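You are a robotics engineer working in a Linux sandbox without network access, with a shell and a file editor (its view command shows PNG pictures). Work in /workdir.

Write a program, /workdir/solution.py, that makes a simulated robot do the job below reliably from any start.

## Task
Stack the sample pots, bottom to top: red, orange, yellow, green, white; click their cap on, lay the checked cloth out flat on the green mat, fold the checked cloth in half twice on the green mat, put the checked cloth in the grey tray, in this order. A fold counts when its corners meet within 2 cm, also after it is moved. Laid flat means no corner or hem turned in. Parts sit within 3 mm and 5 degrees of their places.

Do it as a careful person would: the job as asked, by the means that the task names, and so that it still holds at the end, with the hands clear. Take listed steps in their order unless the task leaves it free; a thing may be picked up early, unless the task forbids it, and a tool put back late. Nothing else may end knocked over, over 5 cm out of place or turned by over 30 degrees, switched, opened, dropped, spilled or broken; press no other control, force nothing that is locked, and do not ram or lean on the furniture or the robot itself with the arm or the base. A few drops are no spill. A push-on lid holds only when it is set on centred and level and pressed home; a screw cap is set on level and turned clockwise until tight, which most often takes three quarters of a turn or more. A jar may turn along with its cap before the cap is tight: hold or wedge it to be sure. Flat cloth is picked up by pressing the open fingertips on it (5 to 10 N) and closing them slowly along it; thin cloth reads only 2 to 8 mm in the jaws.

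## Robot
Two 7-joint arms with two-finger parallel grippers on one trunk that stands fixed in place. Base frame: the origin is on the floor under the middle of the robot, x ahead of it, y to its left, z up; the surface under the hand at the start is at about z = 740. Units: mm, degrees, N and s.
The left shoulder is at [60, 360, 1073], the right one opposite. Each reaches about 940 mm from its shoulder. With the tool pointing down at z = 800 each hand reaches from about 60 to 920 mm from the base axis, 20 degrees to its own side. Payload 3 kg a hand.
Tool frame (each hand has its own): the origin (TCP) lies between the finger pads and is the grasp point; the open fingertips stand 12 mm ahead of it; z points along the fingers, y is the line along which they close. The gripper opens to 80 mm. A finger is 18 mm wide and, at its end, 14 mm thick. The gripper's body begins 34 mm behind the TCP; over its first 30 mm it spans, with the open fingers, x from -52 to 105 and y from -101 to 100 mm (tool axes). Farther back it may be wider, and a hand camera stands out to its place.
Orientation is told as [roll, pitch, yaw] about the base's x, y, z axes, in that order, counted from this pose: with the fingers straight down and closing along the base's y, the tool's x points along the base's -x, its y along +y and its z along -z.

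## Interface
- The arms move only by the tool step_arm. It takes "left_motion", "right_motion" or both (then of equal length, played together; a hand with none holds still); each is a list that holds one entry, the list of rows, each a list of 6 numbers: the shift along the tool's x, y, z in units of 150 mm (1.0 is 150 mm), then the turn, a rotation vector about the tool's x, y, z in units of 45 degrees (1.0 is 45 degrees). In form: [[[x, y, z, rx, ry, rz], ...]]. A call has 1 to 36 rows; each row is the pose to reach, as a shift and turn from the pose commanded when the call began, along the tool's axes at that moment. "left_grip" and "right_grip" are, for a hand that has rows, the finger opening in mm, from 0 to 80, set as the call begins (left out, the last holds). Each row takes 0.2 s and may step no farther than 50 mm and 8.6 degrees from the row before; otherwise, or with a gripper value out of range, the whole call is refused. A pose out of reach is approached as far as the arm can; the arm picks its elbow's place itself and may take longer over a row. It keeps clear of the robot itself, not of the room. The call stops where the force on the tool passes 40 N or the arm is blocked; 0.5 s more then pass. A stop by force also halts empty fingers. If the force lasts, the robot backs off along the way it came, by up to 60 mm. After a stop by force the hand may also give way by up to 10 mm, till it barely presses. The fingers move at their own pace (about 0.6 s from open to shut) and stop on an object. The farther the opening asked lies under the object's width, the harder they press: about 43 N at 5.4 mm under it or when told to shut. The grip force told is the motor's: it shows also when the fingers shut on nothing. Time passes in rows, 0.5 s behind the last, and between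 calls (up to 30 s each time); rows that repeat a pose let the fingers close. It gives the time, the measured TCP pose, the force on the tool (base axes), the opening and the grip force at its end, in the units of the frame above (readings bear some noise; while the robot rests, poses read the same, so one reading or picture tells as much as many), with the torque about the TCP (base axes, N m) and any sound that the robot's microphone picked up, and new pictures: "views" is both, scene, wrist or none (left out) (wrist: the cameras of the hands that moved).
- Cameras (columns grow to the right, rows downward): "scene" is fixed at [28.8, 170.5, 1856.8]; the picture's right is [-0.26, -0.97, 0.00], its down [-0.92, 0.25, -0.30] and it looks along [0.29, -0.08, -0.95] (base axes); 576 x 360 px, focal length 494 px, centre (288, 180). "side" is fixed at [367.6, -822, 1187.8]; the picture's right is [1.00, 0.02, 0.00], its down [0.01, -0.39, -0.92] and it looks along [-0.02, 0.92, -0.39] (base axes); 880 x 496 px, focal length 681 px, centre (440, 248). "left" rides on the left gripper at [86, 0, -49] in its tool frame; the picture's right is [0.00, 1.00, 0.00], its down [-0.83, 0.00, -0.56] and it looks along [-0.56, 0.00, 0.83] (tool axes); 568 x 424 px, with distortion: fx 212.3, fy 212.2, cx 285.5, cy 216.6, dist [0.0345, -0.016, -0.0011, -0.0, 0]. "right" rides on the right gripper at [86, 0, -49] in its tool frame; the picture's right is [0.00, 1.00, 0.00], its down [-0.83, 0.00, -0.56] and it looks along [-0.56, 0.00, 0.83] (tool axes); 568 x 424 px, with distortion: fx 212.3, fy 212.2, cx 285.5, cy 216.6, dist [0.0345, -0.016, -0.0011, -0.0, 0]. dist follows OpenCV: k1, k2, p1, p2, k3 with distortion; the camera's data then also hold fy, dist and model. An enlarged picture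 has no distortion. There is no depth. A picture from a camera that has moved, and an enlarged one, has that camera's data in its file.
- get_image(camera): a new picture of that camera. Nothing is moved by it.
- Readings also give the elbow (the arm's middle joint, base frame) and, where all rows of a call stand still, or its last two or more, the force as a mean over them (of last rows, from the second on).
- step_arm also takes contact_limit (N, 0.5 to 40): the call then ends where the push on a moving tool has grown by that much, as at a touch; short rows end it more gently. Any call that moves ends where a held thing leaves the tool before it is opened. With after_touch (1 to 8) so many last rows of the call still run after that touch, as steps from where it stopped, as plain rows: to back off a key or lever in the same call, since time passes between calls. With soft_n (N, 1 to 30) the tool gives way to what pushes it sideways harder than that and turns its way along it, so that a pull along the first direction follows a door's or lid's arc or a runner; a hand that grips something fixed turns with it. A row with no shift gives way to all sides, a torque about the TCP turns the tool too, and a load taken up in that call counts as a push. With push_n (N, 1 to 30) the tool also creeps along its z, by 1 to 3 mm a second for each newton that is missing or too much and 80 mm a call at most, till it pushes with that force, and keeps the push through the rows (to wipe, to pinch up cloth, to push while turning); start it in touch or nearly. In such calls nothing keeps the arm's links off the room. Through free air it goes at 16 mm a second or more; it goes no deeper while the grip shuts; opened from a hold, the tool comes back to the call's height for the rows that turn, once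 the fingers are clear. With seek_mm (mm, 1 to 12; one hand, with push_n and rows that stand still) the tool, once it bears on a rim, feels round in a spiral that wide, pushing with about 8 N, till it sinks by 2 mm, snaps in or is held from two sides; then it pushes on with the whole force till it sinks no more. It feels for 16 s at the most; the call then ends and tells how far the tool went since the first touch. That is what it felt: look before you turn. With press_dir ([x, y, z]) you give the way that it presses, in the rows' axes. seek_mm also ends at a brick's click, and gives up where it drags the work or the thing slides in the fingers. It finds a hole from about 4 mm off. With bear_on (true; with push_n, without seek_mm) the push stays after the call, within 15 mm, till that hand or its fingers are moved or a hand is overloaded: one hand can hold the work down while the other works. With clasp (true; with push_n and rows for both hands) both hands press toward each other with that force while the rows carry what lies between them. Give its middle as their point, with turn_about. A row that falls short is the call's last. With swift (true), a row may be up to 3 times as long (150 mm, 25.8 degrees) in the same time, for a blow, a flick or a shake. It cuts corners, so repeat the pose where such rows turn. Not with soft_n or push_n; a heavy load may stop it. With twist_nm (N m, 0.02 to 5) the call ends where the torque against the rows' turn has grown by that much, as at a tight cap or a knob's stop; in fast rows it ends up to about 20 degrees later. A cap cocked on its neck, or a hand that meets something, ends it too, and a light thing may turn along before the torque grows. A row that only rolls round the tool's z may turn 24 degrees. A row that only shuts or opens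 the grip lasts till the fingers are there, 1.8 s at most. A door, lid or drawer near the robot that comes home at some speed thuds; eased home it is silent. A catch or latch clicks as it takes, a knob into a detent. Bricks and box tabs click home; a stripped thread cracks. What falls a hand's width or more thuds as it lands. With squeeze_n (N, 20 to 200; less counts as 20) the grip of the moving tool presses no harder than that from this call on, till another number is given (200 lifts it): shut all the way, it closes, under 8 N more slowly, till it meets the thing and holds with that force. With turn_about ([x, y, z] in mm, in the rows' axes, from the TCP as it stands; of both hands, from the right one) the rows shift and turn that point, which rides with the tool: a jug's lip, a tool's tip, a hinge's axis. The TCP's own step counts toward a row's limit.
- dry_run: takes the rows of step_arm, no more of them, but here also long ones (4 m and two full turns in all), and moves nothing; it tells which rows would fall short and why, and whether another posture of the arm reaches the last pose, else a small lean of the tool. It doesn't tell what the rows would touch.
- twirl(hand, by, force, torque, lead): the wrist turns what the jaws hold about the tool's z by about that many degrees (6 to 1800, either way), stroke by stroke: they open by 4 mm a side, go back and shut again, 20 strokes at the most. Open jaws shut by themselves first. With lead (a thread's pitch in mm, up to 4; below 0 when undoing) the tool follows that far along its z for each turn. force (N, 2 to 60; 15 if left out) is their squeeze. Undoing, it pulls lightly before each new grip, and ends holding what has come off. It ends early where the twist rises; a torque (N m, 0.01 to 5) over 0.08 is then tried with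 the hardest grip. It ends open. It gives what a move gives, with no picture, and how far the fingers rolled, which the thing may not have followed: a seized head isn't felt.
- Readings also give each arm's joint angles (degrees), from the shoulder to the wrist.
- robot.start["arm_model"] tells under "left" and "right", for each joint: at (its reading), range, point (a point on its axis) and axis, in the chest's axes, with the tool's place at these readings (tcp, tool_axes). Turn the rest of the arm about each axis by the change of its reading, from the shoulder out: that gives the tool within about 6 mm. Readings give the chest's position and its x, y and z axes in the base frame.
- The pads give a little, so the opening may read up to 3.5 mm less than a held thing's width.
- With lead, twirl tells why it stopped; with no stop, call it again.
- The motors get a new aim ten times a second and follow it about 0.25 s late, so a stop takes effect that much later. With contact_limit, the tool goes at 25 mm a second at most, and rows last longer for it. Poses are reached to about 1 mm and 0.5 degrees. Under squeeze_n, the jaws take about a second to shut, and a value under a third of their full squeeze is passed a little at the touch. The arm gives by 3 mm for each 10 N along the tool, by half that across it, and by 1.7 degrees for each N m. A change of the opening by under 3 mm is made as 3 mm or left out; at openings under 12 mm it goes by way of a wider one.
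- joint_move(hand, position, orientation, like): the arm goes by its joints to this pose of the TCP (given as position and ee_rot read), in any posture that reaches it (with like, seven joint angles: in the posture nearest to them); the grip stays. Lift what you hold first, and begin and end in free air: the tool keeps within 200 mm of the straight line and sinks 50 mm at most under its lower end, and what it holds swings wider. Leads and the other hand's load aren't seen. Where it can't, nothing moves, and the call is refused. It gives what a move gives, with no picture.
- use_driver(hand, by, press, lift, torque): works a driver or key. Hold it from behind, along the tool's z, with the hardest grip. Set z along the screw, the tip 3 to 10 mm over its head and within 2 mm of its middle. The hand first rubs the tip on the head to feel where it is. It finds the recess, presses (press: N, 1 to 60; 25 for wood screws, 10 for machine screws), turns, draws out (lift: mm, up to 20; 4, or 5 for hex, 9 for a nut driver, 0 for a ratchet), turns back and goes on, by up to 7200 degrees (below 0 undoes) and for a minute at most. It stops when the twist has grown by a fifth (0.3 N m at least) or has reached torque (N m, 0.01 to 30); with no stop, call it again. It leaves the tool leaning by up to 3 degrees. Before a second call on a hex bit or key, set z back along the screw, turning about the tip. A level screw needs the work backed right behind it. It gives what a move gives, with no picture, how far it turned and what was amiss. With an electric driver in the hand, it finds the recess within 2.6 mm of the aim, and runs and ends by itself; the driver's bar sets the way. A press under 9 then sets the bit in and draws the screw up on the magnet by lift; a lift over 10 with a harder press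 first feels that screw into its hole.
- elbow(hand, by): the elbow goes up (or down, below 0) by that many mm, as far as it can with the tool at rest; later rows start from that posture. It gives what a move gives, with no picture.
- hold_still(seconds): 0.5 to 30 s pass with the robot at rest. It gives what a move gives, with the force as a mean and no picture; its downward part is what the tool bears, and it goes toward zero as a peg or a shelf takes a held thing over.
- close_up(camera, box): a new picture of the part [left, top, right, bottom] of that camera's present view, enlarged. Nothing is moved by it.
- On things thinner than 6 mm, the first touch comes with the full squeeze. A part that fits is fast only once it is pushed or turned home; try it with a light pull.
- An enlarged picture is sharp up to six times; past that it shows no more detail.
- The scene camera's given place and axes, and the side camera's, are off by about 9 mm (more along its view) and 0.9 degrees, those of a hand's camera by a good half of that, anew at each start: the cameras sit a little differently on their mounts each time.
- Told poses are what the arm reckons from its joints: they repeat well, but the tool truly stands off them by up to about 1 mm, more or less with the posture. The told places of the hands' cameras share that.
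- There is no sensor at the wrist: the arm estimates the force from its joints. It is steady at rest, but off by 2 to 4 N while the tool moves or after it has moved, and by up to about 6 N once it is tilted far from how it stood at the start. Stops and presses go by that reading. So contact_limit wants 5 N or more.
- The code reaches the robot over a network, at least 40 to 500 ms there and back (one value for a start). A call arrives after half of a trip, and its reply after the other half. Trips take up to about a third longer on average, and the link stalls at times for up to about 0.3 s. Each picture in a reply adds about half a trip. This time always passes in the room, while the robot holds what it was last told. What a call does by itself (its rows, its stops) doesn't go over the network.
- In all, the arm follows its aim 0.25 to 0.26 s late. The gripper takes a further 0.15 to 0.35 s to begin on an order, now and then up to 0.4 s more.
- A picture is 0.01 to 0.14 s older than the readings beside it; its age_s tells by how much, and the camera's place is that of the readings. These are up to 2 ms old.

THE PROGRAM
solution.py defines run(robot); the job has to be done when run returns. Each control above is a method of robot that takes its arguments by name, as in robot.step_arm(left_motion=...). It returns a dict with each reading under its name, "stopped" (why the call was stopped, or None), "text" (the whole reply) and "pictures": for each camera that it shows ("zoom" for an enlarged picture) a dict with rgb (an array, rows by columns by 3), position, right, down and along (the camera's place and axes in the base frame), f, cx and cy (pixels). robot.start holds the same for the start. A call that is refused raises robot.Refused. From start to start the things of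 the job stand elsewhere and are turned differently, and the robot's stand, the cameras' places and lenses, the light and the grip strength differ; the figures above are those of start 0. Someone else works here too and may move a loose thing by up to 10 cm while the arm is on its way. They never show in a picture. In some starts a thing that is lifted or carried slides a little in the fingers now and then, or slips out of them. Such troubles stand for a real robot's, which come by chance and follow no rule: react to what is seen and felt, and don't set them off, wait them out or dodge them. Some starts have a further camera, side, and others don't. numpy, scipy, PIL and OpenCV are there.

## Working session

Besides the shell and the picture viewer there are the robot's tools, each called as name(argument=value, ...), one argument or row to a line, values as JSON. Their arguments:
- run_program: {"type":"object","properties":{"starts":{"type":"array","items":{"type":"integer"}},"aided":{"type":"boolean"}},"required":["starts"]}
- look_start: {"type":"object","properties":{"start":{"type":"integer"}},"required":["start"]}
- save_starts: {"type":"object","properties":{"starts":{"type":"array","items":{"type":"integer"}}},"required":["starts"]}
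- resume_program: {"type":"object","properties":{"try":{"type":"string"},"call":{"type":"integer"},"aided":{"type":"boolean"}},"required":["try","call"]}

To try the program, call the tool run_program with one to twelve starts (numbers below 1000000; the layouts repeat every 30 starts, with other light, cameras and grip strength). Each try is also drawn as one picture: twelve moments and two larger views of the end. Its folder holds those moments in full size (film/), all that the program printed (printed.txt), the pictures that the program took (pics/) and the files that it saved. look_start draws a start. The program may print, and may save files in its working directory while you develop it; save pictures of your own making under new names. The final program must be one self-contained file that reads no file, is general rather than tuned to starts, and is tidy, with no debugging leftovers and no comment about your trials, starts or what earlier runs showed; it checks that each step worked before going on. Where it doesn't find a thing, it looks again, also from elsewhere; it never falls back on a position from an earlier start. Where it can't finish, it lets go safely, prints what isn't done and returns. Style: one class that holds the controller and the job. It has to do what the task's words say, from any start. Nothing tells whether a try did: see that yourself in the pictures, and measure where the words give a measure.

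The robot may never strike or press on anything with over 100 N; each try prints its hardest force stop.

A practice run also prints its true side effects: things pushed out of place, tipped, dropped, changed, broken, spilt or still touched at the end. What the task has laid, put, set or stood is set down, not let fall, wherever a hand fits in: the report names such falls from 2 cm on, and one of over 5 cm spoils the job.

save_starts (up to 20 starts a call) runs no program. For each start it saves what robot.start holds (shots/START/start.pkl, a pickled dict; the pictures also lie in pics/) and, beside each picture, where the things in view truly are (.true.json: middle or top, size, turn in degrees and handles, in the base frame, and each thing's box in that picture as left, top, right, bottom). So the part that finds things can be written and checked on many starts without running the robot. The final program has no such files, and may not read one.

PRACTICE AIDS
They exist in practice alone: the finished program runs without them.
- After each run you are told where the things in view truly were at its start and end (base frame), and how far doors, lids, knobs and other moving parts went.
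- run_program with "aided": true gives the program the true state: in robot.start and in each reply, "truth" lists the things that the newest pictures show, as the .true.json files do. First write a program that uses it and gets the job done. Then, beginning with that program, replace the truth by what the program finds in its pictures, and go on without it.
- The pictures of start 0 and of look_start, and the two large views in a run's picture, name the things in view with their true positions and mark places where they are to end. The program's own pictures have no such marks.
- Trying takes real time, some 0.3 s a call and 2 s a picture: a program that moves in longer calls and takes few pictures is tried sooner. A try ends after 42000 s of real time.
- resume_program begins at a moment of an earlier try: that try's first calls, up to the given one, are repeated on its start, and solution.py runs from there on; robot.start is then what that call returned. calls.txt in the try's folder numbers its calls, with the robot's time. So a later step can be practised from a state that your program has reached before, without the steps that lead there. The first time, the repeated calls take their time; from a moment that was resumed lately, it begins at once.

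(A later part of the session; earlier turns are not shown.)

```bash
cd /workdir && cat src/f_pots.py src/h_fold.py src/z_run.py
```

```text
    # The pots

    def survey(self, *offsets):
        """Brings the right hand's camera over one place after the other, given from the mat, and yields them."""
        for offset in offsets:
            middle = self.mat + at(offset, 0)
            self.travel({"right": [self.raised("right", 990), (middle + [60, -20, 300], tool(0, 28))]}, grip=80)
            self.untwist("right")
            yield middle

    def locate_tray(self):
        for middle in self.survey((100, -420), (30, -380), (130, -330)):
            self.tray = find_tray(self.picture("right"), middle)
            if self.tray:
                return
        raise GiveUp("the grey tray was not found")

    def locate_parts(self, names):
        """The tops of the parts that are still loose, or None if not all of them are found."""
        parts = []
        for middle in self.survey((-80, -400), (100, -440), (-100, -200), (-160, -470), (240, -470)):
            for top, looks in find_parts(self.picture("right", [130, 20, 440, 250]), middle, (200, 260)):
                known = [other for other, _ in parts] + self.stack[:1]
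                if all(np.linalg.norm((top - other)[:2]) > 45 for other in known):
                    parts.append((top + TRAY_FLOOR * Z * (outside(top, *self.tray) < 0), looks))
            tops = name_parts(parts, names)
            if len(tops) == len(names):
                return tops
        return None

    def room_round(self, points, tops):
        """How far these points are from the tray's rim and from the pots with these tops."""
        return min([np.abs(outside(points, *self.tray) + 3).min() - 3]
                   + [np.linalg.norm((points - top)[..., :2], axis=-1).min() - POT_RADIUS for top in tops])

    def sight(self, name, top, axes, grip=None):
        """Measures a top from close by, always from the same place beside it so that errors cancel.

        Returns its place on the expected level, and how much higher it seems to be.
        """
        self.travel({"right": (top - 50 * axes[:, 0] + 70 * Z, axes)}, grip=grip)
        picture = self.picture("right", [175, 60, 395, 225])
        rims = find_rims(picture, top, (12, 12))
        if not rims or np.linalg.norm(rims[0] - top) > 12:
            raise Setback(f"the {name} part is not where it was")
        return (rims[0] + fit_rim(picture, name, rims[0], (3, 3, 0)), fit_rim(picture, name, rims[0], (4, 4, 8))[2])

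    def holds_part(self):
        return abs(self.opening("right") - 2 * POT_RADIUS + 1) < 3

    def take_part(self, name, top, axes):
        """Grips a part by its rim and lifts it clear of the others; returns where the TCP is from its top."""
        self.travel({"right": [(top + 45 * Z, axes), (top + 18 * Z, axes)]}, step=25, grip=64, squeeze_n=50)
        self.travel({"right": (top + (1.0 if name == "cap" else -8.0) * Z, axes)}, step=4, contact_limit=8)
        hold = self.place("right") - top
        self.set_grip(["right"], 0, rest=3)
        if not self.holds_part():
            raise Setback(f"the {name} part is not in the jaws")
        self.travel({"right": self.shifted("right", 52 * Z)}, step=15)
        return hold - (hold @ axes[:, 1]) * axes[:, 1]

    def lower_part(self, seat, axes):
        """Lowers the held part until it bears; returns how far above its seat the TCP then is."""
        self.travel({"right": [(at(seat, self.aim["right"][0][2]), axes), (seat + 18 * Z, axes)]}, step=20)
        aim = at(self.aim["right"][0] + seat - self.place("right"), seat[2])
        stopped = self.move({"right": [(aim + 12 * Z, axes), (aim - 8 * Z, axes)]}, step=1.5, contact_limit=6)
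        if not stopped or not self.holds_part():
            raise Setback("the part did not come to bear")
        return self.place("right")[2] - seat[2]

    def release_part(self):
        for _ in range(3):
            if not self.set_grip(["right"], 66, rest=2):
                break
        self.move({"right": self.shifted("right", 50 * Z)}, step=20, grip=66)

    def carry_part(self, point, axes):
        """Carries the held part level and low, and changes its height only beside the stack."""
        here = self.aim["right"][0]
        beside = max(here, point, key=lambda end: end[0]) - 110 * X
        self.travel({"right": [(at(beside, here[2]), axes), (at(beside, point[2]), axes), (point, axes)]}, step=30)

    def set_in_tray(self, axes):
        floor = at(self.tray[0], TABLE + TRAY_FLOOR)
        self.travel({"right": (floor + 80 * Z, axes)}, step=30)
        self.move({"right": (floor + 10 * Z, axes)}, step=2, contact_limit=6)
        self.release_part()

    def set_aside(self):
        """Sets a part that is still held down in the tray, and frees the hand."""
        with suppress(Setback):
            if self.holds_part():
                self.travel({"right": self.shifted("right", 30 * Z)}, step=15)
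                self.travel({"right": self.shifted("right", at(self.tray[0] - self.place("right"), 0) / 2)}, step=30)
                return self.set_in_tray(self.aim["right"][1])
        self.release_part()

    def bring_out(self, name, top, axes):
        """Moves a part into the tray that stands so close to the shoulder that only a leaning hand can take it."""
        self.take_posture("right", ELBOW_IN)
        self.take_part(name, top, pointed(axes, axes[:, 0], np.copysign(18, axes[:, 0] @ (SHOULDER["right"] - top))))
        self.set_in_tray(self.aim["right"][1])

    def stand_up_pot(self):
        """Stands up a pot that has fallen on its side in the tray: once it is tipped past its balance, it rights itself."""
        top = self.tray[0]
        for _ in range(2):
            self.travel({"right": (at(top + 53 * X, TABLE + 260), tool(0, 28))}, grip=66, squeeze_n=50)
            found = find_toppled(self.picture("right", [170, 85, 400, 265]), self.tray)
            if not found:
                raise Setback("not all loose pots were found")
            top, foot = found
        yaw = nearest_turn(foot, -20, 180)
        if heading(yaw) @ heading(foot) > 0:
            before, after = -18, 42
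        elif (top - self.tray[0])[0] < 30:
            before, after = 30, -25
        else:
            before = after = -18  # beside the stack there is only room to bring it to the tray's middle
        grip, axes = top + 6 * heading(foot) + 2 * Z, tool(yaw, before)
        if self.stack and outside(self.stack[0], grip - 40 * heading(yaw), yaw, np.array([160, 200])) < POT_RADIUS:
            raise GiveUp("a pot lies too close to the stack")
        off_wall = np.clip((self.tray[0] - grip) @ axes[:, 1], -30, 30) * axes[:, 1]
        self.travel({"right": [(grip + 220 * Z, axes), (grip + 50 * Z, axes)]})
        self.travel({"right": [(grip + shift, axes) for shift in (16 * Z, 16 * Z + off_wall, off_wall)]},
                    step=4, contact_limit=10)
        self.set_grip(["right"], 0, rest=3)
        self.travel({"right": self.shifted("right", 30 * Z)}, step=15)
        self.travel({"right": (at(self.tray[0], self.aim["right"][0][2]), axes)}, step=20)
        self.set_in_tray(tool(yaw, after))

    def click_cap(self, top, axes):
        """Presses on the cap with the shut fingertips, here and there, until it is heard to snap in."""
        presses = [(26, top), (35, top)] + [(35, top + 10 * heading(angle)) for angle in (180, 0, 90, 270)]
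        while "snap" not in self.heard and "click" not in self.heard:
            if not presses:
                return False
            force, spot = presses.pop(0)
            self.set_grip(["right"], 0)
            self.travel({"right": (tcp_over(spot + 6 * Z, axes), axes)}, step=15)
            self.move({"right": self.shifted("right", -35 * Z)}, step=1.2, contact_limit=force)
            self.move({"right": self.shifted("right", 15 * Z)}, step=8)
        return True

    def add_part(self, names):
        """Puts the first of the loose parts on the stack, which is built behind the tray, out of the cloth's way."""
        name, stack_axes = names[0], tool(-50)
        height = CAP_HEIGHT if name == "cap" else POT_HEIGHT
        others = self.locate_parts(names)
        if others is None:
            return self.stand_up_pot()
        home = others.pop(name)
        fingers = np.array([(x, y, 0) for x in (-9, 9) for y in (-50, -33, 33, 50)])
        home_axes = max((tool(yaw) for yaw in sorted(range(-75, 91, 15), key=abs)),
                        key=lambda axes: min(10, self.room_round(home + fingers @ axes.T, others.values())))
        if apart(home, SHOULDER["right"]) < 300:
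            return self.bring_out(name, home, home_axes)
        home = self.sight(name, home, home_axes)[0]
        if self.stack:
            goal = self.stack[-1] + (height - NESTING) * Z
        else:
            sites = [self.mat + [x, y, POT_HEIGHT] for y in (-510, -400) for x in (255, 280)]
            goal = max(sites, key=lambda site: min(55, self.room_round(site, others.values())))
        hold = self.take_part(name, home, home_axes)
        self.carry_part(goal + 45 * Z, stack_axes)
        if self.stack:
            self.stack.append(self.sight("topmost", self.stack.pop(), stack_axes)[0])
            goal = at(self.stack[-1] + np.clip(self.stack[0] - self.stack[-1], -0.3, 0.3), goal[2])
        self.heard = ""
        if self.lower_part(goal + hold, stack_axes) > (4.5 if name == "cap" else 2.5) and self.stack:
            raise Setback(f"the {name} part did not sink into its seat")
        self.release_part()
        slack = 2.5 if name != "cap" else 6 * self.click_cap(goal, stack_axes)
        top, rise = self.sight(name, goal, stack_axes, grip=66)
        if self.stack and (np.linalg.norm(top - goal) >= slack or abs(rise) > slack + 1.5):
            self.take_part(name, top, stack_axes)
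            raise Setback(f"the {name} part does not sit right")
        self.stack.append(top)

    def stack_pots(self):
        self.locate_tray()
        for _ in range(3 * len(PARTS)):
            try:
                self.add_part(list(PARTS)[len(self.stack):])
            except Setback:
                self.set_aside()
            if len(self.stack) == len(PARTS):
                return
        raise GiveUp(f"the {list(PARTS)[len(self.stack)]} part could not be stacked")

    # Folding and putting away

    def take_crease(self, poses, width, ajar=None, drift=0 * X):
        """Gathers the cloth under these poses into a ridge, and eases the jaws to free what is caught under the tips."""
        for _ in range(3):
            self.hover(poses, grip=width, squeeze_n=200)
            self.gather({hand: (*pose, drift) for hand, pose in poses.items()}, width, 1, ajar)
            poses = {hand: (at(self.aim[hand][0], point[2]), axes) for hand, (point, axes) in poses.items()}
            shut = {hand: pose for hand, pose in poses.items() if hand != ajar}
            self.set_grip(shut, 0, rest=3, pressing=True)
            self.move({hand: (point + 6 * Z, axes) for hand, (point, axes) in shut.items()}, squeeze_n=200)
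            for hand in shut:
                self.regrip(hand)
            if all(map(self.holds_cloth, shut)):
                return
            poses = {hand: pose for hand, pose in poses.items() if not self.holds_cloth(hand)}
        raise Setback("the cloth could not be pinched up")

    def catch_ridge(self, poses, spot, across):
        """Draws the right hand's ridge across the cloth, and closes the left hand on it where it rises at this spot.

        Pressing there gathers the upper layer alone; the lower one follows it into the jaws only while the cloth
        slides over the mat. Returns how far the cloth was drawn.
        """
        def flanks(picture, middle):
            return np.array([stripe_phase(picture, middle + 62 * way + 5 * Z, -way) for way in (along, -along)])

        def draw(**options):
            shifts = {"left": np.clip(np.diff(drawn_in) / 2, -8, 8) * along + 14 * Z, "right": (22 + (pull - start) / 3) * Z}
            self.travel({hand: (point + shifts[hand] - pull * across, axes) for hand, (point, axes) in poses.items()},
                        step=6, **options)

        along = np.cross(across, Z)
        flat, drawn_in = flanks(self.view, spot), np.zeros(2)
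        start = pull = (poses["right"][0] - self.aim["right"][0]) @ across
        draw()
        for opening in 5 * [44.0] + [37.0, 31.0, 25.0, 19.0, 13.0]:
            if opening < 44 or drawn_in.sum() < 22:
                pull += 8
                draw(left_grip=opening)
                drawn_in = check_shift(flanks(self.picture("left"), spot - pull * across), flat, np.maximum(drawn_in, 10))
        self.travel({"left": self.shifted("left", -4 * Z)})
        self.set_grip(["left"], 0, rest=3)
        if self.opening("left") < TWO_LAYERS:
            raise Setback("the ridge did not reach the left hand")
        return -pull * across

    def hang_and_trail(self, poses, hang, angle, goal):
        """Lifts the crease that was taken at these poses until both halves hang together, and lays them at the goal.

        The halves hang down this far, and the crease faces along the angle. They are drawn up over the table's near
        edge, so that no corner is set down on its tip and tucked under.
        """
        middle, spin = at(np.mean([point for point, _ in poses.values()], axis=0), TABLE), turn(-angle * Z)

        def through(*stations):
            return {hand: [(at((x, goal[1]), TABLE + height) + spin @ (point - middle), pointed(spin @ axes, -X, lean))
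                           for x, height, lean in stations] for hand, (point, axes) in poses.items()}

        beyond = TABLE_EDGE - 25
        self.carry({hand: (point + (hang + 30) * Z, axes) for hand, (point, axes) in poses.items()}, step=20)
        self.carry(through((400, hang + 30, 25), (beyond, hang + 20, 45), (beyond, hang - 55, 45)), step=25, rest=2)
        self.carry(through((goal[0] - hang, hang - 55, 40), (goal[0], 20, 27)), step=15)
        self.set_grip(poses, 22)
        self.move(through((goal[0] + 25, 45, 27)), step=5, grip=22)
        self.let_go(*poses)
        self.park("right")
        self.folds, self.smoothings = self.folds + 1, 0

    def fold_first(self, cloth):
        """The near hem may be wavy, so its middle is told by the stripe that runs to it from the far hem's middle."""
        self.phases = {signs: check_phases(self.view, *corner_frame(cloth, *signs)) for signs in ((-1, 1), (1, 1))}
        corners, angle = corners_of(cloth), lie_of(cloth)[1]
        far, near = ((corners[x, 1] + corners[x, -1]) / 2 - 19 * x * heading(angle) for x in (1, -1))
        along = heading(angle + 90)
        far = stripe_border(self.view, far, along)
        near = near + check_shift(*(stripe_phase(self.view, spot, along) for spot in (near, far))) * along
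        angle = bearing(far - near)
        poses = {hand: (tcp_over(spot, tool()), tool(angle)) for hand, spot in zip(HANDS, (far, near))}
        goal = at((495, self.lane - 20), TABLE)
        self.take_crease(poses, 42)
        self.hang_and_trail(poses, LONG / 2 - 20, angle - 90, goal + (LONG / 4 - 30) * X)
        self.slide(goal, tool(), goal, tool(-70))

    def fold_second(self, cloth):
        """The crease is so short that the hands have to lean apart."""
        corners = corners_of(cloth)
        free, joined = ((corners[1, y] + corners[-1, y]) / 2 for y in (1, -1))
        across, angle = unit(free - joined), bearing(free - joined) - 90
        free, joined = (stripe_border(self.view, spot, heading(angle)) for spot in (free - 16 * across, joined + 18 * across))
        grips = {"left": (free, tool(angle - 90, -12)), "right": (joined - 10 * across, tool(angle + 90, -7))}
        poses = {hand: (tcp_over(*grip), grip[1]) for hand, grip in grips.items()}
        self.take_crease(poses, 46, ajar="left", drift=-CREEP * across)
        shift = self.catch_ridge(poses, grips["left"][0], across)
        self.hang_and_trail({hand: (point + shift, axes) for hand, (point, axes) in poses.items()}, SHORT / 2 - 20, angle,
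                            at((490, max(self.by_tray[1], 150)), TABLE))

    @property
    def by_tray(self):
        """Where the folded cloth lies before it goes into the tray."""
        return at((self.tray[0][0] - 170, max(self.tray[0][1] + 272, self.mat[1] - 168)), TABLE)

    def corners_meet(self, cloth, slack):
        """Whether the corners of the top layer are as good as at those of the folded cloth's outline."""
        frames = {signs: corner_frame(cloth, *signs) for signs in list(self.phases)[:3 - self.folds]}
        return all(shortfall(self.view, corner + 6 * self.folds * Z, sides, self.phases[signs]) < slack
                   for signs, (corner, sides) in frames.items())

    def put_in_tray(self, cloth):
        """Takes the cloth where both folds meet, so that no layer can slide, and trails it over the rim."""
        self.park("left")
        self.locate_tray()
        corners = corners_of(cloth)
        inward = unit(corners[-1, 1] - corners[1, -1])
        self.pinch({"right": (corners[1, -1], inward)}, LAYING, 34, roll=2.5)
        middle, angle, _ = self.tray
        end = at(middle - 93 * heading(angle + 124), TABLE + TRAY_FLOOR + 20)

        def over_tray(*stations):
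            return [(end + before * heading(angle + 136) + height * Z, tool(angle + 45)) for before, height in stations]

        lift = [self.shifted("right", 15 * inward + 50 * Z), self.shifted("right", 80 * Z)]
        self.carry({"right": lift + over_tray((225, 72))}, step=15)
        self.carry({"right": over_tray((120, 72), (65, 55), (25, 36), (-16, 26), (0, 0))}, step=8)
        self.set_grip(["right"], 34)
        self.move({"right": over_tray((0, 24), (-20, 28), (-20, 120))}, step=10, grip=34)

    def cloth_in_tray(self):
        """The cloth, which lies in the tray or over its rim."""
        floor = at(self.tray[0], TABLE + TRAY_FLOOR)
        for station in ([-25, 100, 290], [60, -20, 300]):
            self.travel({"right": [self.raised("right", 990), (floor + station, tool(0, 15))]}, grip=80)
            cloth = self.see_cloth("right", floor)
            if cloth is not None and outside(cloth, *self.tray).min() < -40:
                return dyed_part(self.view, cloth, self.tray[1])
        raise Setback("the cloth was not found")

    def take_from_tray(self, cloth):
        inner = cloth[outside(cloth, *self.tray) < outside(cloth, *self.tray).min() + 30].mean(0)
        spot = self.tray[0] + np.clip(inner - self.tray[0], -55, 55)
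        point = tcp_over(at(spot, TABLE + TRAY_FLOOR), tool())
        self.take_crease({"right": (point, tool())}, 70)
        self.carry({"right": self.raised("right", 1180)}, step=20)
        self.put_down()
        self.park("right")

    def check_tray(self):
        """Tells whether the cloth lies folded in the tray; if it is there but not so, it goes back on the mat."""
        self.put_down()
        self.park("left")
        cloth = self.cloth_in_tray()
        corner, sides = corner_frame(cloth, -1, 1)
        if self.folds == 2 and outside(corner, *self.tray) < 5:
            off_wall = max(0, outside(corner, *self.tray) + 14) * sides.sum(0)
            self.smooth("right", corner + off_wall + TRAY_FLOOR * Z, -unit(sides.sum(0)), 14)
            cloth = self.cloth_in_tray()
            if self.lies_stowed(cloth):
                return True
        self.folds = 0
        self.take_from_tray(cloth)
        return False

    def lies_stowed(self, cloth):
        return (measures(cloth, (190, 160), (226, 200), 0.35) and self.corners_meet(cloth, 14)
                and outside(cloth, *self.tray).max() < 10)

    def tend_cloth(self):
        """Looks at the cloth and does the next thing that it needs; tells whether it then lies folded in the tray."""
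        cloth = self.overview()
        if cloth is None or np.median(outside(cloth, *self.tray)) < 0:
            return self.check_tray()
        middle, angle = lie_of(cloth)
        lane = at((490, self.lane), TABLE)
        if not self.folds:
            if self.holds_cloth("right") or not lies_flat(cloth, 7.5 if self.smoothings < 2 else 11.5):
                self.spread(cloth)
            elif apart(middle, lane) > 30 or outside(cloth, self.mat, 0, MAT).max() > 0:
                self.drag(cloth, lane)
            elif self.inspections:
                self.flatten_corners(cloth)
            else:
                self.fold_first(cloth)
        elif not measures(cloth, *FOLDED[self.folds]) or not self.corners_meet(cloth, 16):
            self.shake_out(cloth)
        elif self.folds == 1:
            self.fold_second(cloth)
        elif not self.smoothings:
            self.smoothings = 1
            self.smooth("left", corners_of(cloth)[-1, 1], heading(angle + 135), 14)
        elif apart(middle, self.by_tray) > 14 or abs(angle) > 6:
            self.drag(cloth, self.by_tray)
        else:
            self.put_in_tray(cloth)
            return self.check_tray()
        return False

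    def fold_cloth(self):
        for _ in range(STEPS):
            try:
                if self.tend_cloth():
                    return
            except Setback:
                self.clear_hands()
        raise GiveUp("the cloth did not come to lie as it should")

    # The whole job

    def clear_hands(self):
        self.put_down()
        for hand in HANDS[::-1]:
            self.move({hand: self.berth(hand)})
            self.untwist(hand)

    def run(self):
        to_do = ["stacking and capping the pots", "laying out and folding the cloth, and putting it in the tray"]
        try:
            self.get_bearings()
            for step in (self.stack_pots, self.fold_cloth):
                step()
                self.clear_hands()
                del to_do[0]
        except (GiveUp, Setback, self.robot.Refused) as reason:
            print(f"Stopped, because {reason}. Not done: {'; '.join(to_do)}.")
            self.clear_hands()


def run(robot):
    Job(robot).run()
```

```bash
cd /workdir && cat src/g_spread.py; cat dev/dbg.py
```

```text
    # Handling the cloth

    def see_cloth(self, hand, middle):
        """The cloth round this middle, or None; the close view that it is found in is kept."""
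        self.view = self.picture(hand)
        cloth = find_cloth(self.view, middle)
        if cloth is None:
            return None
        pixels = project(self.view, cloth[::20])[0]
        box = np.clip([pixels.min(0) - 12, pixels.max(0) + 12], 0, self.view["rgb"].shape[1::-1])
        self.view = self.picture(hand, [int(edge) for edge in box.ravel()])
        return find_cloth(self.view, middle)

    def overview(self):
        """The cloth on the mat, or None."""
        for station in ([62, 0, 390], [120, -150, 390]):
            self.travel({"left": [self.raised("left", 880), (self.mat + station, tool(0, 24))]})
            self.untwist("left")
            cloth = self.see_cloth("left", self.mat)
            if cloth is not None:
                self.corners = clean_corners(self.view, cloth)
                return cloth
        return None

    def edge_shift(self, hand, edge, inward):
        """The way from where the cloth's edge is expected to where it is seen, along the line that runs inward."""
        grid = at(edge, TABLE + 3) + level_grid(0 * Z, (70, 50)) @ turn(bearing(-inward) * Z).T
        bare = cloth_coloured(self.picture(hand), grid)[40:110, 44:57].mean(1) < 0.5
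        if bare[0] or not bare.any():
            raise Setback("the cloth's edge is not where it was")
        return (30.25 - bare.argmax()) * inward

    def holds_cloth(self, hand):
        return 0.6 < self.opening(hand) < 25 and self.state[hand + "_gripper_force"] > 2

    def grips_weakly(self, hand):
        return self.state[hand + "_gripper_force"] < 12

    def regrip(self, hand):
        self.set_grip([hand], self.opening(hand) + 4, squeeze_n=200, pressing=True)
        self.set_grip([hand], 0, rest=3, pressing=True)

    def hover(self, poses, **options):
        """Brings hands over these poses, clear of the cloth."""
        self.travel({hand: [self.raised(hand, 850), (at(point, 850), axes)] for hand, (point, axes) in poses.items()},
                    **options)
        for hand, (point, axes) in poses.items():
            if apart(self.place(hand), point) > 6 or np.linalg.norm(turn_between(self.pose(hand)[1], axes)) > 6:
                raise Setback(f"the {hand} hand does not reach the cloth")

    def press(self, poses, depth):
        """Lowers the fingertips on to what lies under these poses, and then that much deeper."""
        self.travel({hand: (point + 14 * Z, axes) for hand, (point, axes) in poses.items()}, step=25)
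        pressed = {}
        for hand, (point, axes) in poses.items():
            self.move({hand: (point - 7 * Z, axes)}, step=1.5, contact_limit=5, pressing=True)
            softness = np.interp(apart(point, SHOULDER[hand]), [300, 420, 570, 800], [0.6, 1, 1, 1.4])
            pressed[hand] = at(point, self.place(hand)[2] - depth * softness), axes
        self.move(pressed, step=1.5, pressing=True)
        return pressed

    def gather(self, poses, width, creep=0.0, ajar=None):
        """Presses the open fingertips on the cloth and closes them slowly, easing off if they catch on the mat.

        The poses are (point, axes, inward); for each mm that the jaws close, the hands creep that far inward.
        The hand that is to stay ajar closes only a little.
        """
        pressed, relief = self.press({hand: pose[:2] for hand, pose in poses.items()}, 3), 0
        for opening in [*np.linspace(width, 13, int(width / 5) - 1)[1:], 0]:
            ways = {hand: (point + (width - max(opening, 6)) * creep * poses[hand][2] + relief * Z, axes)
                    for hand, (point, axes) in pressed.items()}
            grips = {hand + "_grip": float(max(opening, width - AJAR) if hand == ajar else opening) for hand in poses}
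            if "limit" in (self.move(ways, pressing=True, **grips) or ""):
                relief += 3

    def straddle(self, edges, hold, bite, roll):
        """Hovers over (point, inward) edges; returns the poses with one finger on the mat and one a bite inside."""
        poses = {}
        for hand, (edge, inward) in edges.items():
            axes, skew = jaws_along(hand, edge, inward, hold)
            across = turn(skew * Z) @ inward
            axes = pointed(axes, across, roll)
            inner = at(edge, TABLE) + bite * unit(inward + across)
            if outside(inner - across * (bite + GAP + 14), *self.tray) < 10:
                raise Setback("there is no room for a finger beside the tray")
            poses[hand] = tcp_over(inner - across * (bite + GAP) / 2, axes), axes, across
        self.hover({hand: pose[:2] for hand, pose in poses.items()}, grip=bite + GAP, squeeze_n=200)
        return {hand: (point + self.edge_shift(hand, *edges[hand]), *rest) for hand, (point, *rest) in poses.items()}

    def pinch(self, edges, hold, bite=BITE, roll=1.5, creep=0.5):
        """Pinches up the cloth at (point, inward) edges."""
        for bite in bite + np.array([0, 4, 8]):
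            self.gather(self.straddle(edges, hold, bite, roll), bite + GAP, creep)
            self.set_grip(edges, 0, squeeze_n=20, pressing=True)
            for hand in filter(self.grips_weakly, edges):
                self.regrip(hand)
            edges = {hand: edge for hand, edge in edges.items() if not self.holds_cloth(hand)}
            if not edges:
                return
        raise Setback("the cloth could not be pinched up")

    def carry(self, ways, **options):
        """A move of hands that hold the cloth."""
        self.travel(ways, grip=0, **options)
        if not all(self.holds_cloth(hand) for hand in ways):
            raise Setback("the cloth slipped out of a hand")

    def let_go(self, *hands):
        self.set_grip(hands, 40)
        self.move({hand: self.raised(hand, 880) for hand in hands}, grip=40)

    def unroll(self, goals, flap):
        """Sets the held flaps of this length down and strokes them out to their (point, outward) goals."""
        axes = {hand: jaws_along(hand, *goal, LAYING)[0] for hand, goal in goals.items()}

        def through(*stations):
            return {hand: [(tcp_over(point + (along - flap) * outward + height * Z, axes[hand]), axes[hand])
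                           for along, height in stations] for hand, (point, outward) in goals.items()}

        self.carry(through((0, 5)), step=12)
        self.set_grip(goals, 15)
        self.move(through((10, 5), (16, 9), (flap + 7, 9), (flap + 7, PAT)), step=5, grip=15, rest=2)
        self.move(through((flap + 7, 17)))
        self.let_go(*goals)

    def put_down(self):
        """Trails whatever a hand still holds down on to the mat, and lets go."""
        holding = [hand for hand in HANDS if self.holds_cloth(hand) and self.place(hand)[2] > TABLE + 25]
        if holding:
            for hand in HANDS:
                if hand not in holding:
                    self.let_go(hand)
                    self.move({hand: self.berth(hand)})
            axes = {hand: tool() for hand in HANDS}
            ways = self.abreast(260 if len(holding) > 1 else 180, axes, [(390, 300, 0), (560, 45, 0)])
            for _ in range(3):
                if not self.move({hand: [self.raised(hand, 950), *ways[hand]] for hand in holding}, step=30):
                    break
            self.misses += map(self.place, holding)
        self.let_go(*HANDS)

    def smooth(self, hand, point, outward, height):
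        """Strokes a corner or hem outward with the shut fingertips, and pats down the crease that a pinch has left."""
        out = point - SHOULDER[hand]
        axes = tool(nearest_turn(bearing(outward), bearing(out), 90), np.interp(apart(out, 0 * X), [320, 420], [20, 0]))
        start, end = (tcp_over(point - reach * outward, axes) for reach in (60, 16))
        self.hover({hand: (start, axes)}, grip=0)
        self.travel({hand: (start + 20 * Z, axes)}, step=25)
        self.travel({hand: [(spot, axes) for spot in (start + height * Z, end + height * Z, end + PAT * Z)]},
                    step=6, rest=2)
        self.travel({hand: self.raised(hand, 850)})

    def uncurl(self, tip, outward):
        """Bends back a corner that curls up from a pinch, by gathering it into a low ridge and spreading that again."""
        axes = jaws_along("left", tip, outward, {"left": (0, 0)})[0]

        def pose(inset, height):
            return tcp_over(tip - inset * outward + height * Z, axes), axes

        self.hover({"left": pose(100, 0)}, grip=32, squeeze_n=200)
        self.travel({"left": pose(100, 16)}, step=25)
        self.travel({"left": [pose(95, 6), pose(24, 6), pose(24, PAT)]}, step=7)
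        self.move({"left": pose(24, -5)}, step=0.7, contact_limit=5, pressing=True)
        height = self.place("left")[2] - pose(24, 0)[0][2] - np.interp(apart(tip, SHOULDER["left"]), [270, 400], [1, 1.5])
        for opening in (26, 20, 13, 32):
            self.move({"left": pose(40 - opening / 2, height)}, grip=opening, pressing=True)
        self.travel({"left": self.raised("left", 850)})

    def slide(self, start, axes, end, end_axes):
        """Bears lightly on the cloth with the left hand's fingertips, and takes it along over the mat."""
        poses = {"left": (tcp_over(start, axes), axes)}
        self.hover(poses, grip=76)
        height = self.press(poses, 0.7)["left"][0][2]
        self.travel({"left": (at(tcp_over(end, end_axes), height), end_axes)}, step=10, pressing=True)

    def drag(self, cloth, goal):
        """Slides the cloth until it lies square, with its middle at the goal."""
        middle, angle = lie_of(cloth)
        spin, ahead = turn(-angle * Z), 0.2 * sides_of(cloth).min() * unit(goal - middle)
        self.slide(middle + ahead, spin.T @ tool(0, 8), goal + spin @ ahead, tool(0, 8))

    # Spreading the cloth

    @property
    def lane(self):
        """The y of the line along the mat that suits the reach of both arms and leaves room beside the tray."""
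        return np.clip(270, max(self.mat[1] - 62, self.tray[0][1] + TRAY[1] / 2 + LONG / 2 + 52), self.mat[1] + 50)

    def best_corner(self, hand, holder=None):
        """The best of the corners last seen, if possible the one at a long hem's length from the hand that holds on."""
        def rated(corner):
            point, inward, score = corner
            axes, skew = jaws_along(hand, point, inward, CASTING)
            wrist, reach = point - WRIST * axes[:, 2], apart(point, SHOULDER[hand])
            excesses = [0, 310 - reach, (420 - reach) / 7, apart(wrist, SHOULDER[hand]) - 770, abs(skew) / 3,
                        outside(point, self.mat + 30 * X, 0, MAT + [100, -20])]
            if holder:
                excesses.append(240 - apart(point, self.place(holder)))
            if holder == "left":
                arm = self.place("left") - SHOULDER["left"]
                excesses.append(170 + (wrist - SHOULDER["left"]) @ unit(np.cross(Z, arm)))
            return point, inward, score - max(excesses) / 60 - 0.3 * sum(apart(point, miss) < 40 for miss in self.misses)

        def worth(corner):
            point, inward, score = corner
            if not holder:
                return score + point @ heading(110) / 1000
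            off_hem = abs(nearest_turn(bearing(self.place(holder) - point) - bearing(inward), 0, 360)) - 45
            return min(score, 0.55 + score / 10) - abs(apart(point, self.place(holder)) - LONG + 30) / 800 - abs(off_hem) / 150

        return max(map(rated, self.corners), key=worth)

    def pinch_corner(self, hand, corner):
        self.misses.append(corner[0])
        self.pinch({hand: corner[:2]}, CASTING, creep=0)
        self.misses = []

    def cast(self, yaw, length):
        """Lifts the cloth, which hangs down this far from the left hand, and casts it out over the mat."""
        tip, way = self.mat + [-105, -235, 0], heading(53)
        start, *swing = [(tip + length * (along * way + height * Z) + 50 * Z, tool(yaw)) for along, height in CAST]
        self.park("right")
        self.carry({"left": [self.raised("left", 900), (at(start[0], 1295), start[1]), start]}, rest=4)
        self.carry({"left": swing}, step=SWIFT, rest=1)

    def take_second_corner(self):
        """Casts the cloth from the corner in the left hand until another lies open for the right hand."""
        length = np.hypot(LONG, SHORT)
        for yaw, enough in ((20, 0.62), (80, 0.55), (-30, 0.45), (50, 0.0)):
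            self.cast(yaw, length)
            self.travel({"right": (self.mat + [20, -230, 290], tool(0, 15))})
            cloth = self.see_cloth("right", self.mat)
            if cloth is None:
                length = SHORT
                continue
            self.corners = clean_corners(self.view, cloth)
            corner = self.best_corner("right", "left")
            if corner[2] > enough:
                return self.pinch_corner("right", corner)
            if length < SHORT - 20:
                break
            length = np.clip(apart(cloth, self.place("left")).max() + 40, SHORT - 50, np.hypot(LONG, SHORT))
        self.misses = [self.place("left")]
        self.let_go("left")
        raise Setback("no second corner came to lie open")

    def abreast(self, span, axes, stations):
        """Ways for both hands, this far apart across the mat, through (x, height, lean of the fingers) stations.

        An arm is slow when it is stretched out, so the right hand leans over where the lane is far to the left.
        """
        axes = {**axes, "right": pointed(axes["right"], Y, np.degrees(max(0, self.lane - 275) / WRIST))}
        return {hand: [(np.array([x, self.lane + SIDE[hand] * span / 2, TABLE + height]), pointed(axes[hand], X, lean))
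                       for x, height, lean in stations] for hand in HANDS}

    def stretch(self, widest, axes):
        """Lifts the cloth that both hands hold and draws it taut; returns how far apart they then are."""
        span = np.clip(apart(*map(self.place, HANDS)), 290, min(widest, 460)) - 20
        self.carry(self.abreast(span, axes, [(540, 210, 0), (420, 440, 0)]), step=35)
        self.move(self.abreast(widest, axes, [(420, 440, 0)]), step=3, contact_limit=6)
        return apart(*map(self.place, HANDS))

    def fling(self, span, axes, hang, hem):
        """Flings the cloth away from the robot, and draws it back over the mat to near the x of the hem."""
        top = hang + 45
        start, *swing, end = [(hem + along, height, lean) for along, height, lean in (
            (100, top, 0), (190, top, 7), (280, top, 14), (370, top, 20), (280, top - 50, 15), (120, 50, 0), (45, 32, 0))]
        self.carry(self.abreast(span, axes, [start]), rest=3)
        self.carry(self.abreast(span, axes, swing), step=SWIFT, rest=1)
        self.carry(self.abreast(span, axes, [end]), step=20)

    def change_corners(self):
        """Gives the free left hand a corner, so that if possible a long hem is between the hands."""
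        corner = self.best_corner("left", "right")
        if self.span > WIDEST - 10 and apart(corner[0], self.place("right")) < SHORT - 15:
            dropped = min(self.corners, key=lambda other: apart(other[0], self.misses[0]))
            self.let_go("right")
            self.pinch({"left": dropped[:2], "right": corner[:2]}, CASTING, creep=0)
        else:
            self.pinch_corner("left", corner)

    def fling_by_corners(self):
        """Flings the cloth open from two corners; the right hand keeps its hold."""
        if self.holds_cloth("right") and self.flings < 4:
            self.change_corners()
        else:
            self.let_go("right")
            self.park("right")
            self.pinch_corner("left", self.best_corner("left"))
            self.take_second_corner()
            self.flings = 0
        axes = {"left": tool(90, 15), "right": pointed(tool(), Y, 15)}
        self.span = self.stretch(WIDEST, axes)
        hang = np.interp(self.span, [SHORT - 10, SHORT + 10, LONG + 10, LONG + 50], [LONG, SHORT, SHORT, 290])
        self.fling(self.span - 25, axes, hang, 290)
        self.misses = [self.place("left")]
        self.let_go("left")
        self.flings += 2 if LONG - 8 < self.span < WIDEST - 3 else 1

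    def lay_by_hem(self, corners, hem=305):
        """Takes the far corners, flings the cloth out so that it turns over, and lays them down on the near side."""
        self.pinch(corners, LAYING)
        axes = {"left": tool(48, 15), "right": tool(130)}
        span = self.stretch(LONG - 2 ** 0.5 * BITE, axes)
        self.fling(span - 8, axes, SHORT, hem)
        reach = span / 2 + (BITE - 3) / 2 ** 0.5
        self.unroll({hand: (at((hem, self.lane + side * reach), TABLE), unit(side * Y - X)) for hand, side in SIDE.items()},
                    BITE - 3)
        self.park("right")
        self.smoothings, self.inspections, cloth = 0, 2, self.overview()
        if cloth is not None and lies_across(cloth):
            for side in (1, -1):
                self.uncurl(*near_tip(cloth, side))

    def spread(self, cloth):
        """Does the next thing that this cloth needs to come to lie flat."""
        corners, share = far_long_hem(self.corners), len(cloth) / (LONG * SHORT)
        if measures(cloth, *SPREAD) and not self.holds_cloth("right"):
            dents = [dent for dent in dents_of(cloth)[:4] if dent[0] >= 7.5]
            if self.smoothings < 2 and dents and dents[0][0] < 30:
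                self.smoothings += 1
                for _, point, outward in dents:
                    self.smooth("left", point, outward, 9 - 2 * self.smoothings)
                return
            corners, self.lays = far_tips(cloth), 0
        elif corners is None and share > 0.72 and lies_across(cloth):
            corners = far_tips(cloth)
        if corners is None or share < 0.6 or self.lays == 4:
            self.lays = 0
            return self.fling_by_corners()
        self.lays += 1
        self.let_go("right")
        tip = corners["right"][0]
        if outside(tip, *self.tray) < 36 or apart(tip, SHOULDER["right"]) > 795:
            self.park("right")
            self.drag(cloth, lie_of(cloth)[0] + at((635, self.lane - LONG / 2 + 10), tip[2]) - tip)
        else:
            self.lay_by_hem(corners)

    def flatten_corners(self, cloth):
        """Uncurls the corners that stand up, which seem to reach out farther when seen from the other side."""
        middle, angle = lie_of(cloth)
        self.travel({hand: (middle + [45, 215 * side, 325], pointed(tool(0, 15), -side * Y, 15))
                     for hand, side in SIDE.items()})
        seen = {side: self.see_cloth(hand, self.mat) for hand, side in SIDE.items()}
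        self.park("right")
        if any(view is None for view in seen.values()):
            raise Setback("the cloth is not where it was")
        ways = [(turn(angle * Z) @ unit(x * X + y * Y), y) for x, y in corners_of(cloth)]
        curled = [(tip_of(seen[y], way)[0], way) for way, y in ways if (seen[-y] @ way).max() - (seen[y] @ way).max() > 5.5]
        self.inspections = self.inspections - 1 if curled else 0
        for tip, outward in curled:
            self.uncurl(at(tip, TABLE) + 3 * outward, outward)

    def shake_out(self, cloth):
        """Lifts badly folded cloth by its top layer alone, near a free corner, so that it falls open."""
        corner, sides = corner_frame(cloth, 1 if self.folds == 1 else -1, 1)
        self.folds = 0
        self.take_crease({"left": (tcp_over(corner + 70 * sides.sum(0), tool()), tool())}, 50)
        self.cast(20, LONG)
        self.let_go("left")


# ---- development only
import builtins, pickle, time, re, traceback, sys
np.set_printoptions(precision=1,suppress=True,linewidth=200)
def log(*a):
    with open('log.txt','a') as f: builtins.print(*a,file=f)
class Spy:
    def __init__(s,r):
        s.r=r; s.start=r.start; s.Refused=r.Refused; s.truth={}; s.n=0; s.t=0; s.note(r.start)
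    def note(s,o):
        for t in o.get('truth') or []: s.truth[t['name']+('_top' if 'top' in t else '')]=t
    def cloth(s):
        t=s.truth.get('checked cloth')
        if not t: return ''
        c=np.array(t['own_corners']); d=sorted(int(np.linalg.norm(c[i]-c[k])) for i in range(4) for k in range(i))
        return f"{c.astype(int).tolist()} {t['lies_open']} top{t['top_z']:.0f} d{d}"
    def __getattr__(s,name):
        def f(**k):
            o=getattr(s.r,name)(**k); s.n+=1; s.note(o)
            fr=sys._getframe(1); names=[]
            while fr and len(names)<2:
                if fr.f_code.co_name not in('move','travel','set_grip','<dictcomp>','<listcomp>','w'): names.append(fr.f_code.co_name)
                fr=fr.f_back
            if 'left_position' in o and name!='dry_run':
                s.t=o['time_s']
                hs=[h for h in HANDS if h+'_motion' in k or k.get('hand')==h]
                ex=[l for l in o['text'].split('\n') if not l.startswith(('left_','right_','time_s','chest','left joints','right joints'))]
                ex=re.sub(r'the force on the tool changed by as much.*|; the commanded pose is now the measured one|\(the readings are from after the stop\)|approached as far as the arm can|stops so far[^N]*N','',' '.join(ex))
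                log(f"#{s.n} {o['time_s']} {'<'.join(names)}",*[f"{h[0]}{np.array(o[h+'_position'])} {np.array(o[h+'_ee_rot'])} F{o[h+'_force'][2]} o{o[h+"_opening"]} g{o[h+"_gripper_force"]:.0f} j3={o[h+'_joint angles'][2]:.0f}" for h in hs],ex)
            return o
        return f
def keep(job,name,obj):
    pickle.dump((obj,dict(job.robot.truth),job.mat,{h:job.pose(h) for h in HANDS}),open(f'{job.robot.n:03d}_{name}.pkl','wb'))
_picture=Job.picture
def picture(self,hand,box=None):
    p=_picture(self,hand,box); self.first=getattr(self,"first",None) or p; keep(self,sys._getframe(1).f_code.co_name,p); return p
Job.picture=picture
def shot(j,name,p,half,cam='side'):
    pic=j.robot.start['pictures'].get(cam) if 'pictures' in j.robot.start else None
    if pic is None:
        try: pic=list(j.robot.get_image(camera=cam)['pictures'].values())[0]; j.robot.start.setdefault('pictures',{})[cam]=pic
        except Exception: return
    (u,v),_=project(pic,p); r=half*pic['f']/((p-pic['position'])@np.array(pic['along'])); hh,ww=pic['rgb'].shape[:2]
    o=j.robot.close_up(camera=cam,box=[int(max(0,u-r)),int(max(0,v-r)),int(min(ww,u+r)),int(min(hh,v+r))])
    cv2.imwrite(f'{j.robot.n:03d}_{name}.png',list(o['pictures'].values())[0]['rgb'][...,::-1]); log('shot',name,j.robot.cloth())
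def jaws(j,name,h,box=(225,190,345,290)):
    o=j.robot.close_up(camera=h,box=list(box)); cv2.imwrite(f'{j.robot.n:03d}_{name}.png',o['pictures']['zoom']['rgb'][...,::-1])
def peek(j,name):
    if j.robot.truth:
        h=min(HANDS,key=lambda h:j.place(h)[2]); o=j.robot.get_image(camera=h); cv2.imwrite(f'{j.robot.n:03d}_{name}.png',o['pictures'][h]['rgb'][...,::-1]); log('peek',name,j.place(h).astype(int),j.robot.cloth())

def spy_on(name,before=None,after=None):
    f=getattr(Job,name)
    def w(self,*a,**k):
        if before: before(self,*a,**k)
        r=f(self,*a,**k)
        if after: after(self,r,*a,**k)
        return r
    setattr(Job,name,w)
def tell(j,cloth,tag='cloth'):
    if cloth is None: log(tag,0,'none',j.robot.cloth())
    else: log(tag, round(len(cloth)/LONG/SHORT,3), sides_of(cloth).T.ravel().astype(int), round(len(cloth)/sides_of(cloth).mean(0).prod(),3), [int(d[0]) for d in dents_of(cloth)[:3]], j.robot.cloth())
for n in 'take_second_corner shake_out fling_by_corners smooth drag fold_first fold_second put_in_tray take_from_tray fold_cloth'.split():
    spy_on(n,lambda j,*a,n=n,**k:log('DO',n))
spy_on('lay_by_hem',lambda j,hem:log('DO','lay' if far_long_hem(j.corners) else 'tips'))
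spy_on('see_cloth',after=lambda j,r,*a:tell(j,r))
spy_on('cloth_in_tray',after=lambda j,r:tell(j,r,'intray'))
spy_on('stretch',after=lambda j,r,*a:log('span',r))
spy_on('edge_shift',after=lambda j,r,h,e,i:log('edge',h,round(r@i,1)))
spy_on('lower_part',after=lambda j,r,*a:log('short',round(r,1)))
spy_on('sight',after=lambda j,r,n,top,a,**k:log('sight',n,r[0]-top,round(r[1],1)))
spy_on('click_cap',after=lambda j,r,*a:log('click',r))
spy_on('check_tray',after=lambda j,r:log('DONE' if r else 'REDO',j.robot.t))
spy_on('get_bearings',after=lambda j,r:log('STATE',f"j.mat=np.array({j.mat.round(2).tolist()}); j.mount={{h:np.array(v) for h,v in { {h:v.round(3).tolist() for h,v in j.mount.items()} }.items()}}"))
spy_on('locate_tray',after=lambda j,r:log('STATE',f"j.tray=(np.array({j.tray[0].round(1).tolist()}),{j.tray[1]},TRAY)"))
LIMIT=1e9
def overdue(j):
    if j.robot.t>LIMIT: raise GiveUp('practice time is over')
spy_on('tend_cloth',overdue)
Setback.__init__=lambda s,m:(log('SETBACK',m),Exception.__init__(s,m))[1]
GiveUp.__init__=lambda s,m:(log('GIVEUP',m),Exception.__init__(s,m))[1]
_cs=check_shift
def check_shift(p,r,about=0):
    o=_cs(p,r,about)
    if sys._getframe(1).f_code.co_name in ('catch_ridge','fold_first'): log('drawn',o)
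    return o
_sf=shortfall
def shortfall(*a):
    o=_sf(*a); log('shortfall',round(o,1)); return o
spy_on('pinch',lambda j,e,h,*a,**k:h is CASTING and len(e)==2 and log('DO','swap'))
spy_on('hang_and_trail',lambda j,*a:(log('jaws',j.opening('left'),j.opening('right')),peek(j,'pinched')))
spy_on('carry',after=lambda j,r,*a,**k:k.get('step')==25 and peek(j,'hang'))
def vary(**choices):
    def pick(j,*a):
        rng=np.random.default_rng(int(j.robot.t*10))
        for k,v in choices.items(): globals()[k]=v[rng.integers(len(v))]; log('jaws',k,globals()[k])
    return pick

spy_on('catch_ridge',lambda j,*a:jaws(j,'r','right',(165,200,405,380)),lambda j,*a:jaws(j,'l','left',(165,200,405,380)))
spy_on('uncurl',lambda j,t,o:log('DO','u',t))
Job.cloth_in_tray0=Job.cloth_in_tray
spy_on('flatten_corners',lambda j,*a:log('DO','insp'))
def second_view(j,r):
    if r is None or j.folds!=2: return
    c,s=corner_frame(r,-1,1); out=-unit(s.sum(0))
    j.move({'right':(c+30*out+95*Z,tool(bearing(-out),-8))}); keep(j,'second_view',_picture(j,'right',[205,140,365,290])); j.move({'right':j.raised('right',950)})
```

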